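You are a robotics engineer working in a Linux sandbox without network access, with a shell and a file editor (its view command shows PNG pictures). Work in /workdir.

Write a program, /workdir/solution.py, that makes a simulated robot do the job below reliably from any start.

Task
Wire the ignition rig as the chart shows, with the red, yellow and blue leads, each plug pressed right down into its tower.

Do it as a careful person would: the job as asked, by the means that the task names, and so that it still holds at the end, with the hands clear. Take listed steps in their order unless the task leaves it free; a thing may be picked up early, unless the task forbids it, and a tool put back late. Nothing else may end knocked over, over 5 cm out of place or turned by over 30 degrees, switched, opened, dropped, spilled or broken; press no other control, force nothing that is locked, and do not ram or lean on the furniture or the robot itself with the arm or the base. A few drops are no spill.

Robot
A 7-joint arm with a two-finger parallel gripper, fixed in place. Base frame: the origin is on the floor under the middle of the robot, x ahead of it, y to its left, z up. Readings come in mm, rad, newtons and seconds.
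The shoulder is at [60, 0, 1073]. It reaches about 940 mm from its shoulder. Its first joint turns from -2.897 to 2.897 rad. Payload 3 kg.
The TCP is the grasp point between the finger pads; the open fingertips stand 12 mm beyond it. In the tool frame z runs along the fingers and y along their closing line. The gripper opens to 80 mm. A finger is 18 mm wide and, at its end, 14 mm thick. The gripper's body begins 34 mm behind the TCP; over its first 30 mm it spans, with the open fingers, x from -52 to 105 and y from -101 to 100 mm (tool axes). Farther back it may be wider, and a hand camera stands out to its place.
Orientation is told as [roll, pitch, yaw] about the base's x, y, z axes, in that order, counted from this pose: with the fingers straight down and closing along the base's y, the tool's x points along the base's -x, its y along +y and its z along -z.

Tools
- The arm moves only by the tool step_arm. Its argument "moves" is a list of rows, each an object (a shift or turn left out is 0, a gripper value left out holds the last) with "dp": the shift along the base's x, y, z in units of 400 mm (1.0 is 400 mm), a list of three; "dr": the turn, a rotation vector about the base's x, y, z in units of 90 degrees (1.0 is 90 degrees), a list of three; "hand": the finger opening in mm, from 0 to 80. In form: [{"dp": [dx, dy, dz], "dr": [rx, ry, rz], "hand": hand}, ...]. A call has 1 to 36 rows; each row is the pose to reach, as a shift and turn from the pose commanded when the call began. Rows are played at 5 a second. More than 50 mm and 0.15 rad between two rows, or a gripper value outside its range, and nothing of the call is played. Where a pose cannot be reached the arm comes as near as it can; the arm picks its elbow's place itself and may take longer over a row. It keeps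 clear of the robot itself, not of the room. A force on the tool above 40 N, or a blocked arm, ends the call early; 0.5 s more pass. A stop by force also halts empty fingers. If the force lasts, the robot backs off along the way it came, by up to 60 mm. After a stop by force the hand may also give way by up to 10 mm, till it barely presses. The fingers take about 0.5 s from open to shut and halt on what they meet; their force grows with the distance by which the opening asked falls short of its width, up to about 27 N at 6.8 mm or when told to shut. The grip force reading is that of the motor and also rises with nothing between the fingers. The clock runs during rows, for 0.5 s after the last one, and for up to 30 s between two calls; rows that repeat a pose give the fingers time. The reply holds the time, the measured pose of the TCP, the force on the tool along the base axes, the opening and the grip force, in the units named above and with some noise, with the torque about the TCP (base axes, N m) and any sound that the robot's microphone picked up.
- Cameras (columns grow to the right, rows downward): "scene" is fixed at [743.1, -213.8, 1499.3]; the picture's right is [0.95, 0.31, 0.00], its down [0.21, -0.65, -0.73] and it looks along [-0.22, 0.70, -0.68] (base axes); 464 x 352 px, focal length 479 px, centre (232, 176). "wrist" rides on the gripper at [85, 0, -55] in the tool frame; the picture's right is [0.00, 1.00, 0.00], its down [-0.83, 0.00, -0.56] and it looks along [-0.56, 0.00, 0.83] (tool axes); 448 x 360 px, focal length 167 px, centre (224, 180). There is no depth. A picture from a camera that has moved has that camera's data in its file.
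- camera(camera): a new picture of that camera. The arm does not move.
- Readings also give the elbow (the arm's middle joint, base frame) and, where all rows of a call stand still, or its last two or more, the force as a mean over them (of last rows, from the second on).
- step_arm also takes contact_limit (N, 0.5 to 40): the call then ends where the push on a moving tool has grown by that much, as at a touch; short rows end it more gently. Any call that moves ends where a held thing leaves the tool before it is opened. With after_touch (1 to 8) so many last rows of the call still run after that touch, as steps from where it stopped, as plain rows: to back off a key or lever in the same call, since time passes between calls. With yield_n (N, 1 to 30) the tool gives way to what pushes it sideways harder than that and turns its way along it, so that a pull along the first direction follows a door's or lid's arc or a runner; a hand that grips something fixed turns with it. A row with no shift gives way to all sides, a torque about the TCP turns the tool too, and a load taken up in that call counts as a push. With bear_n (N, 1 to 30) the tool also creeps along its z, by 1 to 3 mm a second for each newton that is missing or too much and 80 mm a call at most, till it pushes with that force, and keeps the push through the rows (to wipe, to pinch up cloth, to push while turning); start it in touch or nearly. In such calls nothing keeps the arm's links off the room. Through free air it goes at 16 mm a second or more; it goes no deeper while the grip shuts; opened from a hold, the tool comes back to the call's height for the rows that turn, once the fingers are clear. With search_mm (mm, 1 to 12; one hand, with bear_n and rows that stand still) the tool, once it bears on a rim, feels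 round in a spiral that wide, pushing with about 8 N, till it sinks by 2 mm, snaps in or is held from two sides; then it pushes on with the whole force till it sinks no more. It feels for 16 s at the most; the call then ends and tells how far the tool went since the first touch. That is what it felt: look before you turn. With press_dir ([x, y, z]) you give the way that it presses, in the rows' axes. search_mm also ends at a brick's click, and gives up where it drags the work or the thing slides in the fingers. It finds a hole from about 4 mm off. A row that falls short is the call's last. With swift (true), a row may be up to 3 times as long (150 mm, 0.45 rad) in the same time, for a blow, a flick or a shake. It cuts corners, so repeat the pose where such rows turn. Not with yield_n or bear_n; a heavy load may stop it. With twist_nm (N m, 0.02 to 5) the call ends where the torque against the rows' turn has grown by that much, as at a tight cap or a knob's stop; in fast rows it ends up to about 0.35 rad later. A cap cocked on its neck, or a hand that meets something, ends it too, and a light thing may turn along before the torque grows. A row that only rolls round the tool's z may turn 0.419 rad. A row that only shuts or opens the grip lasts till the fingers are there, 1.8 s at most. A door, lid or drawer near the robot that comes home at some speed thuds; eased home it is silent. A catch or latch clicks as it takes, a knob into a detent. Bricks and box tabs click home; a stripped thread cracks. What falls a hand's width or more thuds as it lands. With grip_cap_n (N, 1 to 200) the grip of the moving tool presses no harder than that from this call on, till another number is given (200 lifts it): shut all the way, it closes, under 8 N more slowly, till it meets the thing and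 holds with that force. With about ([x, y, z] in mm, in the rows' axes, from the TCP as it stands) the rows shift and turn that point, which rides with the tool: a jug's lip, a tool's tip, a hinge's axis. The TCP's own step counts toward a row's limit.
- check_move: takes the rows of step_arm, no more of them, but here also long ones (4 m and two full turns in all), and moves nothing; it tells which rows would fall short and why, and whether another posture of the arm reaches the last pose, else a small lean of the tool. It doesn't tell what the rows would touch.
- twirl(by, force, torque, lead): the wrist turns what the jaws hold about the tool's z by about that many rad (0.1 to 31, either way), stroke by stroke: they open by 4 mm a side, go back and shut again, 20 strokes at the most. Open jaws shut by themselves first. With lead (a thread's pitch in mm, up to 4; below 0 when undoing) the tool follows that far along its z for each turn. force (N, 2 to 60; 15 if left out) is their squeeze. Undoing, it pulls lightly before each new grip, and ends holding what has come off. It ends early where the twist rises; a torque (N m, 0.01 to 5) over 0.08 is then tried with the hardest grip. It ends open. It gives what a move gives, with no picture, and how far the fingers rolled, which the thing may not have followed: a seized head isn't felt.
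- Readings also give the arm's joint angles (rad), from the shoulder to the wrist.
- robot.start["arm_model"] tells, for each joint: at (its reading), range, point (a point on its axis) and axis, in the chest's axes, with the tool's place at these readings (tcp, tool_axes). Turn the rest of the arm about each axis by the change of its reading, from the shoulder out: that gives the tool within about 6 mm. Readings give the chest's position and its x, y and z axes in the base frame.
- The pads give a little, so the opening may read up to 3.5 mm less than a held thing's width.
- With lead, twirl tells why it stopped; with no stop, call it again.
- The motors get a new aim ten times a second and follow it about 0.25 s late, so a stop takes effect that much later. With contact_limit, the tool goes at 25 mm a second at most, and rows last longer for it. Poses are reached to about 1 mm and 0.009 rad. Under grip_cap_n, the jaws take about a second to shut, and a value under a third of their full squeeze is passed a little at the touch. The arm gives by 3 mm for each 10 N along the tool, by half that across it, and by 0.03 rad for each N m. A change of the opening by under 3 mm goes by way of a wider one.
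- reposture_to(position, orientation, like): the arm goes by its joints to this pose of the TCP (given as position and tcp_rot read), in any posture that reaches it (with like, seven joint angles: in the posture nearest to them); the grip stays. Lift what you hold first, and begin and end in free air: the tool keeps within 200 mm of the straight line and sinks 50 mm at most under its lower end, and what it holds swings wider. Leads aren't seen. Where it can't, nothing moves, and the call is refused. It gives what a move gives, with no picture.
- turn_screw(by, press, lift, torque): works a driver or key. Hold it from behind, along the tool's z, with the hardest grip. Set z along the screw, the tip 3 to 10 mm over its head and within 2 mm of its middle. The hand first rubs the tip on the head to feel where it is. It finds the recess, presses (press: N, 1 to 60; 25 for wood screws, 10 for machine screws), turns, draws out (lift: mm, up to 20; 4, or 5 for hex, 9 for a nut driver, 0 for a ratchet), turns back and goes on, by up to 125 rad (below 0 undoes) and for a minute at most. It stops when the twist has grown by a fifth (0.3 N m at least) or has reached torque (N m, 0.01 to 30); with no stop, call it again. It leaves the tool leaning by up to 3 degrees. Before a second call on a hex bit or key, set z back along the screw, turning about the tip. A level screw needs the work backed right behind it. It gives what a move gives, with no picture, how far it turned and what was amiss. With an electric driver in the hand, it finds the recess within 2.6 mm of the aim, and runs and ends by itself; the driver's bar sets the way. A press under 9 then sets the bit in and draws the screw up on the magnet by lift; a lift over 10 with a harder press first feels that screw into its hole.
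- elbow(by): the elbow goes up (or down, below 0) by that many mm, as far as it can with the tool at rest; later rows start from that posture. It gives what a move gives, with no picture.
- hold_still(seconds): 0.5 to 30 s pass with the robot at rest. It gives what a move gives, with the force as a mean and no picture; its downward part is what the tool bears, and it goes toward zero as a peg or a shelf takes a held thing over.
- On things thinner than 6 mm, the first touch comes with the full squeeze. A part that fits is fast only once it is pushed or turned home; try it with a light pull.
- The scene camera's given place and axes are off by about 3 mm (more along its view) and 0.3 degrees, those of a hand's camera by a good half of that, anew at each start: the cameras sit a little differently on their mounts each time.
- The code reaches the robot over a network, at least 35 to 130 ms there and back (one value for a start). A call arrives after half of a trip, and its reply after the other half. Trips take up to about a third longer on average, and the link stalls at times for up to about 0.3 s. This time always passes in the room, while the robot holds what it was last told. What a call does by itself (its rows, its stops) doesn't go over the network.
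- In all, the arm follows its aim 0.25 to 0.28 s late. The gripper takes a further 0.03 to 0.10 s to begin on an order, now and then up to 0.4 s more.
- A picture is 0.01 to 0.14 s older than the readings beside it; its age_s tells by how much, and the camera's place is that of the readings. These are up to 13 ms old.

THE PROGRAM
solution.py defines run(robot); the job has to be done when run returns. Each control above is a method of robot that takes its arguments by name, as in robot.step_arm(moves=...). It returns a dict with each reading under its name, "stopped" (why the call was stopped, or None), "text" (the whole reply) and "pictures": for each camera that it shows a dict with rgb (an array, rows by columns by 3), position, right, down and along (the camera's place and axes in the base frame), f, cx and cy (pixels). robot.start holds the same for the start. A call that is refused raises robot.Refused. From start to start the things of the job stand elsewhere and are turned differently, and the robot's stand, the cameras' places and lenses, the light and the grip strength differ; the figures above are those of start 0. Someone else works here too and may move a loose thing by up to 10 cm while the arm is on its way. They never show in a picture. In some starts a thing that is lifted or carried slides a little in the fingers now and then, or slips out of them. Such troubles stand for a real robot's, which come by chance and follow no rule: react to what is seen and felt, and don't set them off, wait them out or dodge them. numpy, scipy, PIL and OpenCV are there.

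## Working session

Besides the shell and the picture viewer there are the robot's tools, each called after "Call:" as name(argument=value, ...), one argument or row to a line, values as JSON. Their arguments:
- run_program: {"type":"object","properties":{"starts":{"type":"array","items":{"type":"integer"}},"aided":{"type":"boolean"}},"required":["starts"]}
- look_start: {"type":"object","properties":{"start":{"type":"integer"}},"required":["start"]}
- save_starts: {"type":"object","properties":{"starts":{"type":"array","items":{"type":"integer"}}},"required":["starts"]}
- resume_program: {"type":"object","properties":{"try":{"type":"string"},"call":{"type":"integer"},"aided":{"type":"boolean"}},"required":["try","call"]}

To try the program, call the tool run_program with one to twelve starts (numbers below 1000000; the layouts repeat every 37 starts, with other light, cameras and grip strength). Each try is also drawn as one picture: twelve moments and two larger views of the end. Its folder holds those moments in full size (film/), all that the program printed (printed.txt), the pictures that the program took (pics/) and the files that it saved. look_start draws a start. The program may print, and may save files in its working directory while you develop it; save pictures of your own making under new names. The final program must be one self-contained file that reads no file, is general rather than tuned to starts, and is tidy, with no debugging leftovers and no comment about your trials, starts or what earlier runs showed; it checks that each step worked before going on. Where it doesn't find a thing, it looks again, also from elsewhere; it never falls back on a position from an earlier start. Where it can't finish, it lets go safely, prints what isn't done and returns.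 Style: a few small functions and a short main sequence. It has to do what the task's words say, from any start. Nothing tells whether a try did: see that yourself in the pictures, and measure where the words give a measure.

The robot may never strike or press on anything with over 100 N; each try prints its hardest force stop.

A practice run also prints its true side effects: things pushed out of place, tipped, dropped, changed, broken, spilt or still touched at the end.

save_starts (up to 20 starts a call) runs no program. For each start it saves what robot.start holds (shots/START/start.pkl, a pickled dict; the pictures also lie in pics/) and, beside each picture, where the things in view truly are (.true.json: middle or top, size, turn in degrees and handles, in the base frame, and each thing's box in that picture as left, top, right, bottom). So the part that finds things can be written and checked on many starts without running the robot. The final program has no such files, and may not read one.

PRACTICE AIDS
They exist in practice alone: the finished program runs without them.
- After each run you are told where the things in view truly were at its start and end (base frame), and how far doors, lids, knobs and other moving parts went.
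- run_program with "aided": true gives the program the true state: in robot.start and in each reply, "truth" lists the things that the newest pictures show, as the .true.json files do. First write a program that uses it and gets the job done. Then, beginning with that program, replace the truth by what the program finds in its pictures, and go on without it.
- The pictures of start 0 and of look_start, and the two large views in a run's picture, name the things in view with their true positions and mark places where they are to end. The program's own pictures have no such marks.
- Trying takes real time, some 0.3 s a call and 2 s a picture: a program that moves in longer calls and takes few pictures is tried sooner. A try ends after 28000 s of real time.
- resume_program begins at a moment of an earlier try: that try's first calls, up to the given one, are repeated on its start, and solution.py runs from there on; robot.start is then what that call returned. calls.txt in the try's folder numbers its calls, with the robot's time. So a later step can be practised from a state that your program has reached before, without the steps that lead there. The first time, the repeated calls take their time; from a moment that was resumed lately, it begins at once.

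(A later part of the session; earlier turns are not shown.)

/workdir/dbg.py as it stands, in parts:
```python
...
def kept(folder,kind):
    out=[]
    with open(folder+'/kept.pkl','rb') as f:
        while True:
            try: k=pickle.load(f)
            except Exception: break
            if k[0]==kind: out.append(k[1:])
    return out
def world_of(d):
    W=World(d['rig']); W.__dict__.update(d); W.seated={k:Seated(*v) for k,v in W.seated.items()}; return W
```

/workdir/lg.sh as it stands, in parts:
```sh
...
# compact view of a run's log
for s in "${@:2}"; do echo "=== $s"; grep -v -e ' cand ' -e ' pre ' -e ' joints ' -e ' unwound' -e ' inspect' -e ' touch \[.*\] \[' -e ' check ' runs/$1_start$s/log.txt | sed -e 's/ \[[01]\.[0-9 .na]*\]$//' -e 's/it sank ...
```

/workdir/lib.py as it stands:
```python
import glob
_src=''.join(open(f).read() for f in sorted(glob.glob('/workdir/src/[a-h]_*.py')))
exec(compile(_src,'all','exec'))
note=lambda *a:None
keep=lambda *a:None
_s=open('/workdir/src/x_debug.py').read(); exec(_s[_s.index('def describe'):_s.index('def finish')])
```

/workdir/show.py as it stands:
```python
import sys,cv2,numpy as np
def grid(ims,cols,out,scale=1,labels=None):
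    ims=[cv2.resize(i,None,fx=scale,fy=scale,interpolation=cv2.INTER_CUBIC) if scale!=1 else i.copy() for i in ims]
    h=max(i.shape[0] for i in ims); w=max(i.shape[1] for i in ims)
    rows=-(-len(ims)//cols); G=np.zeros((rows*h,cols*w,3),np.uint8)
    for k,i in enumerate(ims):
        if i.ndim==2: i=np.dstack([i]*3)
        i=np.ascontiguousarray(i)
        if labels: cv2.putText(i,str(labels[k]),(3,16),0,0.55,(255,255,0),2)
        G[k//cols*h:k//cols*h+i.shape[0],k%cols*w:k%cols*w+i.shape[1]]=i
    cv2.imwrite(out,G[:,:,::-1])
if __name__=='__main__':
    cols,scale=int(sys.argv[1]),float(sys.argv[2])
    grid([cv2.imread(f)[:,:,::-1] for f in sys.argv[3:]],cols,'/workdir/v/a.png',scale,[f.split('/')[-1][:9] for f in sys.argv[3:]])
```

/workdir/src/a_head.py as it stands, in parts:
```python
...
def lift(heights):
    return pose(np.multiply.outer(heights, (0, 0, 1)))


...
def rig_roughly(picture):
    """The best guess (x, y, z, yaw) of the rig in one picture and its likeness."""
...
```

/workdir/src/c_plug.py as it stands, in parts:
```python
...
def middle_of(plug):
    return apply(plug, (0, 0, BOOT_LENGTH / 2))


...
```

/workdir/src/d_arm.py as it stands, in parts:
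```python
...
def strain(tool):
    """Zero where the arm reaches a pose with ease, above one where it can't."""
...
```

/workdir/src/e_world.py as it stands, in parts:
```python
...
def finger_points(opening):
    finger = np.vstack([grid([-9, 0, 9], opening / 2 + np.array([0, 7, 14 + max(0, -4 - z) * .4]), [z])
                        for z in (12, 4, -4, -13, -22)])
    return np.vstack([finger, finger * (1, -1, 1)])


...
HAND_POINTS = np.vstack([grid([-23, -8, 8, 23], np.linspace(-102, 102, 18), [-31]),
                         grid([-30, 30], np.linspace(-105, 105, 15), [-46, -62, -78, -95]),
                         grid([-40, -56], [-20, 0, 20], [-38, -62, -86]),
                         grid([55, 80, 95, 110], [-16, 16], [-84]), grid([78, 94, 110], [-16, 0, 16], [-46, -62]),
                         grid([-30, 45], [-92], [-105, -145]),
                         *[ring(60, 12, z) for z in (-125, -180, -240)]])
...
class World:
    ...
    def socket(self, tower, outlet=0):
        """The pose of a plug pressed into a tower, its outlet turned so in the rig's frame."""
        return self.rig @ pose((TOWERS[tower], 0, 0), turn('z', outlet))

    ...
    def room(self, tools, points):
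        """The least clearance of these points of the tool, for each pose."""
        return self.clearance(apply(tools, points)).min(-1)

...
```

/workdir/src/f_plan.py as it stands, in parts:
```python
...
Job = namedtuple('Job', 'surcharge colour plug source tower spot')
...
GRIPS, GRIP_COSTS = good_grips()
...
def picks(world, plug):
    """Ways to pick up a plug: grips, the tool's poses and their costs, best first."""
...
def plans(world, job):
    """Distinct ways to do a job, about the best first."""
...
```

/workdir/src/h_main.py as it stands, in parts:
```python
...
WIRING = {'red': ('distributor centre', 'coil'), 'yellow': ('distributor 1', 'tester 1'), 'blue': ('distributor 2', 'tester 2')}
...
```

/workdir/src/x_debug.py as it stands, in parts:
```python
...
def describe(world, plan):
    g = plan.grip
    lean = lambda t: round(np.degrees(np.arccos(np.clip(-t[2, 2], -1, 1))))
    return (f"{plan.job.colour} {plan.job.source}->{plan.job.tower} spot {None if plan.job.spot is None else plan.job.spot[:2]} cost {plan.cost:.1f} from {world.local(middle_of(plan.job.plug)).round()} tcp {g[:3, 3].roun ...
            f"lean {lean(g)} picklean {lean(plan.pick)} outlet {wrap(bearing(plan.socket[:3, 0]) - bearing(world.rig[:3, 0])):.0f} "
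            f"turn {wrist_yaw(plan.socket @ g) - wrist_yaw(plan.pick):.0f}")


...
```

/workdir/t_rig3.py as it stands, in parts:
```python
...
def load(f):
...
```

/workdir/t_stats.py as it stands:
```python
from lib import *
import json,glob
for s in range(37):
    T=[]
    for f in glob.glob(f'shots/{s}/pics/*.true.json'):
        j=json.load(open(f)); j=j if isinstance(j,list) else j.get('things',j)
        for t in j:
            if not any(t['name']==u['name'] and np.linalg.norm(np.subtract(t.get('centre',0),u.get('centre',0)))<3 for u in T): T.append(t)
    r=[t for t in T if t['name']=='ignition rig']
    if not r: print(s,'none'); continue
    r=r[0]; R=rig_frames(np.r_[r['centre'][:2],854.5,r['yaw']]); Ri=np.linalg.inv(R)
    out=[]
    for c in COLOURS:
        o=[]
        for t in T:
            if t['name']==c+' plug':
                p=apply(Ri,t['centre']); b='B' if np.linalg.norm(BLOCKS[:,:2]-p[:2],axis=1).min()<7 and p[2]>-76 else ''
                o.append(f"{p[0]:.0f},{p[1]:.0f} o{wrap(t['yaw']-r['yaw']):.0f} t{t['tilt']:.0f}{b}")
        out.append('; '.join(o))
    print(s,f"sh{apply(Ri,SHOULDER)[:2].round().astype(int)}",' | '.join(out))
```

```bash
cd /workdir; python3 - <<'E'
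s=open('t_stats.py').read()
s=s.replace("""    if not r: print(s,'none'); continue
    r=r[0]""","""    if r: continue
    import pickle
    st=pickle.load(open(f'shots/{s}/start.pkl','rb')); g,l=rig_roughly(st['pictures']['scene']); r=dict(centre=g[:3],yaw=g[3])""")
open('t_stats2.py','w').write(s)
E
python3 t_stats2.py
```

```text
0 sh[  14 -708] -241,90 o18 t76; -207,33 o76 t73 | -146,-144 o-9 t3; 81,-90 o-87 t0B | 104,111 o-113 t45; 257,61 o54 t40
1 sh[-108 -644] -286,105 o20 t17; -97,83 o-130 t8 | -71,-98 o-89 t3; 194,-32 o-74 t23 | 223,53 o94 t16; 297,84 o-144 t12
2 sh[  14 -592] -236,56 o179 t3; -213,17 o-91 t0 | -123,-149 o-83 t42; 130,-169 o-11 t51 | 185,-49 o-117 t2; 233,82 o120 t8
4 sh[ -83 -649] -331,17 o-94 t1; -246,26 o-54 t3 | -137,-108 o37 t1; 106,-84 o73 t14 | 135,117 o16 t58; 223,90 o134 t62
12 sh[-108 -659] -347,23 o-109 t4; -210,91 o-134 t48 | -169,-93 o-121 t5; 48,-77 o-27 t3 | 245,86 o-76 t62; 286,82 o124 t74
14 sh[  17 -667] -280,88 o-84 t74; -192,66 o-175 t49 | -72,-101 o-90 t0; 169,-133 o-153 t1 | 218,-2 o-90 t0; 263,70 o46 t9
21 sh[-197 -630] -290,116 o114 t21; -191,109 o-146 t8 | -90,-80 o-94 t2; 135,-100 o16 t0 | 239,17 o-50 t2; 264,62 o-68 t9
22 sh[ -29 -702] -355,32 o151 t24 | -131,-153 o120 t46; 115,-86 o25 t66 | 184,32 o54 t20; 332,-95 o154 t3
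23 sh[  99 -718] -266,55 o176 t7; -221,-4 o-91 t0 | -188,-34 o93 t11; 66,-109 o-91 t3 | 150,111 o36 t35; 239,78 o32 t59
26 sh[  79 -653] -229,71 o-85 t2; -174,56 o-87 t2 | -95,-145 o143 t73; 112,-156 o-139 t74 | 199,17 o-50 t2; 254,101 o-9 t8
28 sh[-231 -562] -355,-51 o9 t2; -248,52 o-79 t3 | -135,-114 o-112 t36; 106,-135 o-8 t54 | 195,0 o-93 t5; 232,61 o-25 t9
31 sh[ -56 -619] -265,25 o-23 t18; -178,-92 o-98 t1 | -126,-166 o-109 t0; 94,-168 o98 t34 | 163,-12 o69 t14; 227,40 o-113 t26
32 sh[ 312 -508] -403,-60 o-52 t11; -255,44 o158 t20 | -160,-167 o-118 t7; 38,-94 o-89 t2 | 181,58 o-146 t8; 228,67 o-140 t2
35 sh[-252 -592] -351,75 o92 t45 | -100,-85 o-92 t2; 104,-166 o-81 t4 | 197,25 o53 t4; 307,-90 o-163 t40
36 sh[ -42 -679] -315,38 o-12 t2; -139,110 o15 t25 | -91,-88 o-93 t0; 125,-120 o150 t1 | 243,30 o50 t39; 321,14 o121 t30
```

```bash
cd /workdir; cat > t_why.py <<'E'
from dbg import *
import sys
def why(W,colour,plug,tower):
    L=np.linalg.inv(W.rig)@plug
    T=plug@GRIPS; up=T[:,2,2]<-.45; st=strain(T)<1; f=W.room(T,finger_points(28))>1; h=W.room(T,HAND_POINTS)>2
    g,tools,pc=picks(W,plug)
    lean=np.degrees(np.arccos(np.clip(-g[:,2,2],-1,1))).round()
    print(colour,middle_of(L).round(),'z',L[:3,2].round(2),'x',L[:3,0].round(2),'up',up.sum(),'st',(up&st).sum(),'f',(up&f).sum(),'h',(up&h).sum(),'fh',(up&f&h).sum(),'picks',len(g),'leans',np.unique(lean),'best',pc[:1])
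    if len(g):
        outlets=np.arange(0,360,10.); P=(W.socket(tower,outlets)@g[:,None]).reshape(-1,4,4)
        r=strain(P)<1; f=W.room(lift(6)@P,finger_points(23))>1; h=W.room(lift(6)@P,HAND_POINTS)>2; h0=W.room(P,HAND_POINTS)>0
        p=next(plans(W,Job(0,colour,plug,None,tower,None)),None)
        print('    places',len(P),'reach',r.sum(),'f',f.sum(),'h',(h&h0).sum(),'fh',(f&h&h0).sum(),'all',(r&f&h&h0).sum(),None if p is None else describe(W,p))
if __name__=='__main__':
  for s,n in ((8,198),(8,394),(11,76),(11,237),(11,443),(16,0),(24,0),(9,0)):
    seen=set()
    for k,d,tr in kept(f'runs/013_start{s}','state'):
        if n and k!=n: continue
        W=world_of(d['world'])
        for plug in d['loose']:
            key=tuple((middle_of(plug)/25).round())
            if plug[2,2]<.7 and plug[2,2]>-.5 and key not in seen:
                seen.add(key); print(s,k,end=' '); why(W,d['colour'],plug,WIRING[d['colour']][1])
E
python3 t_why.py
```

```text
8 198 yellow [ 171. -126.  -91.] z [ 0.86  0.5  -0.02] x [-0.5   0.86 -0.13] up 331 st 331 f 0 h 16 fh 0 picks 2 leans [105.] best [18.55]
    places 72 reach 32 f 52 h 0 fh 0 all 0 None
8 394 yellow [ 154. -149.  -92.] z [ 0.97  0.25 -0.04] x [-0.25  0.96 -0.11] up 331 st 331 f 0 h 83 fh 0 picks 9 leans [ 90. 105.] best [13.17]
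    places 324 reach 150 f 294 h 18 fh 18 all 9 yellow None->tester 1 spot None cost 30.3 from [ 154. -149.  -92.] tcp [-2.  7.  7.] spin -255 lean 90 picklean 3 outlet 160 turn 71
11 76 red [ -99. -257. -103.] z [ 0.45 -0.84  0.3 ] x [-0.76 -0.54 -0.37] up 588 st 386 f 0 h 80 fh 0 picks 0 leans [] best []
11 237 yellow [ -16. -210.  -90.] z [-0.87  0.45  0.2 ] x [-0.49 -0.84 -0.24] up 470 st 275 f 5 h 121 fh 5 picks 0 leans [] best []
11 443 blue [ 247. -141.  -94.] z [ 0.7   0.7  -0.14] x [-0.69  0.71  0.12] up 277 st 277 f 0 h 62 fh 0 picks 0 leans [] best []
16 113 red [-146. -147.  -81.] z [-0.76 -0.09  0.64] x [-0.21 -0.9  -0.38] up 898 st 895 f 40 h 153 fh 33 picks 107 leans [30. 45. 60. 75. 90.] best [22.23]
    places 3852 reach 2896 f 3852 h 2336 fh 2336 all 1811 red None->coil spot None cost 35.0 from [-146. -147.  -81.] tcp [-3.  1. 23.] spin -15 lean 30 picklean 25 outlet -90 turn 31
16 192 yellow [ 49. -96. -89.] z [-0.45  0.89  0.03] x [-0.29 -0.17  0.94] up 352 st 76 f 0 h 28 fh 0 picks 0 leans [] best []
16 192 yellow [-206. -163.  -92.] z [-0.03  1.   -0.  ] x [-0.03 -0.    1.  ] up 367 st 367 f 7 h 128 fh 7 picks 11 leans [90.] best [19.74]
    places 396 reach 214 f 396 h 37 fh 37 all 8 yellow None->tester 1 spot None cost 33.7 from [-206. -163.  -92.] tcp [ 7.  0. 12.] spin 0 lean 90 picklean 2 outlet -100 turn -12
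16 569 blue [ 57. -85. -91.] z [-0.86  0.19  0.46] x [ 0.4  -0.29  0.87] up 417 st 390 f 0 h 0 fh 0 picks 0 leans [] best []
24 348 red [-140. -132.  -81.] z [ 0.95 -0.21  0.22] x [-0.04 -0.81 -0.58] up 667 st 546 f 94 h 89 fh 45 picks 181 leans [ 30.  45.  60.  75.  90. 105.] best [21.67]
    places 6516 reach 4900 f 6516 h 2846 fh 2846 all 2564 red None->coil spot None cost 32.4 from [-140. -132.  -81.] tcp [-4. -6.  5.] spin -120 lean 90 picklean 14 outlet -80 turn -8
24 704 blue [ 126. -145.  -91.] z [0.48 0.85 0.23] x [-0.74  0.53 -0.42] up 609 st 447 f 0 h 96 fh 0 picks 3 leans [75.] best [18.96]
    places 108 reach 72 f 69 h 57 fh 57 all 30 blue None->tester 2 spot None cost 34.3 from [ 126. -145.  -91.] tcp [-2.  7.  9.] spin -255 lean 75 picklean 2 outlet -90 turn -223
24 743 blue [ 116. -144.  -92.] z [0.46 0.87 0.16] x [-0.77  0.49 -0.41] up 504 st 405 f 0 h 89 fh 0 picks 0 leans [] best []
9 74 red [-104.  -84.  -90.] z [ 0.95  0.32 -0.05] x [ 0.21 -0.47  0.86] up 339 st 291 f 0 h 0 fh 0 picks 0 leans [] best []
9 117 red [-161.  -52.  -86.] z [0.71 0.49 0.5 ] x [-0.13 -0.61  0.78] up 438 st 350 f 1 h 28 fh 1 picks 7 leans [ 75.  90. 105.] best [16.47]
    places 252 reach 106 f 252 h 119 fh 119 all 76 red None->coil spot None cost 19.7 from [-161.  -52.  -86.] tcp [ 7. -2. 12.] spin -15 lean 90 picklean 30 outlet -90 turn 40
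9 117 red [-120.  -90.  -91.] z [0.74 0.65 0.16] x [-0.04 -0.19  0.98] up 343 st 337 f 1 h 49 fh 0 picks 0 leans [] best []
9 148 red [-133. -111.  -92.] z [-0.1  -0.99 -0.08] x [-0.3  -0.05  0.95] up 324 st 324 f 8 h 99 fh 8 picks 12 leans [ 90. 105.] best [13.81]
    places 432 reach 175 f 432 h 106 fh 106 all 71 red None->coil spot None cost 19.0 from [-133. -111.  -92.] tcp [ 7. -2.  7.] spin -15 lean 90 picklean 5 outlet -90 turn 171
9 180 red [-134. -111.  -92.] z [-0.2  -0.97 -0.13] x [ 0.12 -0.15  0.98] up 303 st 303 f 0 h 111 fh 0 picks 14 leans [ 90. 105.] best [14.7]
    places 504 reach 203 f 504 h 109 fh 109 all 71 red None->coil spot None cost 20.0 from [-134. -111.  -92.] tcp [ 7.  0. 12.] spin 0 lean 90 picklean 8 outlet -100 turn 182
9 490 blue [ 224. -193.  -89.] z [0.94 0.34 0.02] x [-0.34  0.94  0.02] up 328 st 328 f 16 h 96 fh 16 picks 30 leans [ 60.  75.  90. 105.] best [11.05]
    places 1080 reach 409 f 746 h 388 fh 388 all 98 blue None->tester 2 spot None cost 26.0 from [ 224. -193.  -89.] tcp [ 0.  6. 11.] spin -90 lean 60 picklean 29 outlet -110 turn 140
```

```bash
cd /workdir; for s in 27 9 24; do grep -B4 -h -e 'TROUBLE the fingers' -e 'TROUBLE the plug did not come' runs/013_start$s/log.txt | grep -v -e pre -e TROUBLE| sed -e 's/  */ /g' | cut -c1-200 | head -14; done; grep -B9 -h 'TROUBLE the lead' runs/013_start11/log.txt | tail -6| cut -c1-200; grep -h inspect runs/013_start24/log.txt | cut -c1-150; grep -h ' check ' runs/013_start*/log.txt | grep -o '(row [0-9]*: [^;(]*' | sed 's/row [0-9]*//' | sort | uniq -c
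```

```text
229 plan yellow distributor 1->distributor 1 spot [ 125. -145.] cost 29.6 from [-48. 0. 20.] tcp [ 0. 0. 22.] spin -180 lean 15 picklean 15 outlet -40 turn 2
234 ! in row 5: limit [] [-1. -3. 5.]
234 touch [-0.9 -0.8 -8.3]
--
359 plan yellow distributor 1->distributor 1 spot [ 140. -175.] cost 42.0 from [-47. 0. 17.] tcp [-2. 0. 14.] spin -180 lean 15 picklean 15 outlet -30 turn 12
364 ! in row 3: limit [] [-0. 1. 3.]
364 touch [ -0.4 0. -24.3]
--
391 plan yellow distributor 1->distributor 1 spot [ 140. -160.] cost 55.9 from [-47. 0. 17.] tcp [-2. 0. 14.] spin -180 lean 15 picklean 15 outlet -30 turn 12
396 ! in row 3: limit [] [-0. 1. 4.]
396 touch [ -0.9 0.4 -24. ]
--
422 plan yellow distributor 1->distributor 1 spot [ 110. -160.] cost 59.3 from [-47. 0. 17.] tcp [ 0. 0. 26.] spin -180 lean 15 picklean 15 outlet -30 turn 12
427 ! in row 3: limit [] [-0. -0. 1.]
127 plan red None->distributor centre spot [-160. -145.] cost 27.4 from [-161. -52. -85.] tcp [ 7. -2. 12.] spin -15 lean 90 picklean 29 outlet -90 turn 39
132 ! in row 5: limit [] [-0. 0. 3.]
132 touch [ 0.1 -1.1 -4.8]
--
350 plan red None->distributor centre spot [-175. -160.] cost 15.7 from [-133. -111. -91.] tcp [ 6. -0. 30.] spin -180 lean 60 picklean 12 outlet -120 turn -20
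355 ! in row 6: limit [] [-0. 0. 1.]
355 touch [-0.7 -1. -4.5]
357 close red at [-147. -134. -85.] out -93 axis -11 err [-0.6 1. -0.7] yaw+3 tilt 77/83 [0.92 1. 1.03 0.96 0.96 0.97 0.92]
358 plan red None->coil spot None cost 32.6 from [-140. -132. -81.] tcp [-4. -6. 5.] spin -120 lean 90 picklean 13 outlet -80 turn -9
364 shut 0.0 [ 0.3 -0.1 0.3]
--
429 close red at [-153. -122. -86.] out -99 axis -19 err [-0.6 1.1 -1.1] yaw+3 tilt 75/83 [0.93 1.02 1.02 0.97 0.95 0.97 0.9 ]
430 plan red None->coil spot None cost 36.7 from [-146. -121. -81.] tcp [-2. -7. 9.] spin -105 lean 75 picklean 19 outlet -90 turn -1
436 shut 0.1 [-0.4 -0.5 -1.2]
208 close yellow at [ 75. -94. -73.] out -91 axis -106 err [ 0.  -0.7  0. ] yaw-1 tilt 1/0 [0.94 0.96 1.04 0.93 0.96 0.99 0.96]
209 plan yellow None->distributor 1 spot [ 125. -145.] cost 1.2 from [ 75. -89. -66.] tcp [ 0.  0. 22.] spin -180 lean 15 picklean 16 outlet -40 turn 51
212 pre yellow at [ 75. -94. -73.] out -91 axis -106 err [ 0.  -0.7  0. ] yaw-1 tilt 1/0 0.96
215 shut 15.4 [ 0.2 -0.1 -1.4]
219    ! in row 4: limit [] [-1.  0.  1.]
222 TROUBLE the lead caught on something or slipped out
865 inspect red at [-20.  -5.   9.] out -116 axis -68 err [-1.5  1.1 -0.7] yaw-1 tilt 3/3 0.96 [-1.8  0.3 -1.1]
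865 inspect yellow at [80. -5.  9.] out -117 axis -126 err [-0.2  0.4 -0.3] yaw+3 tilt 6/3 0.96 [-1.5 -0.4 -0.5]
865 inspect yellow at [-45.  -3.  10.] out -50 axis 129 err [-0.5  0.8 -0. ] yaw-1 tilt 3/3 0.9 [0.1 1.5 0.2]
865 inspect blue at [18. -2. 10.] out -42 axis 123 err [-0.6  0.2  0.8] yaw+1 tilt 2/2 0.93 [ 0.6  0.6 -0. ]
865 inspect blue at [123.  -4.   9.] out -98 axis -145 err [-0.5  0.4  0. ] yaw+1 tilt 2/2 0.97 [ 0.8 -0.9 -0.5]
      5 (: joint 2, 5 at its end 
      4 (: joint 5 at its end 
```

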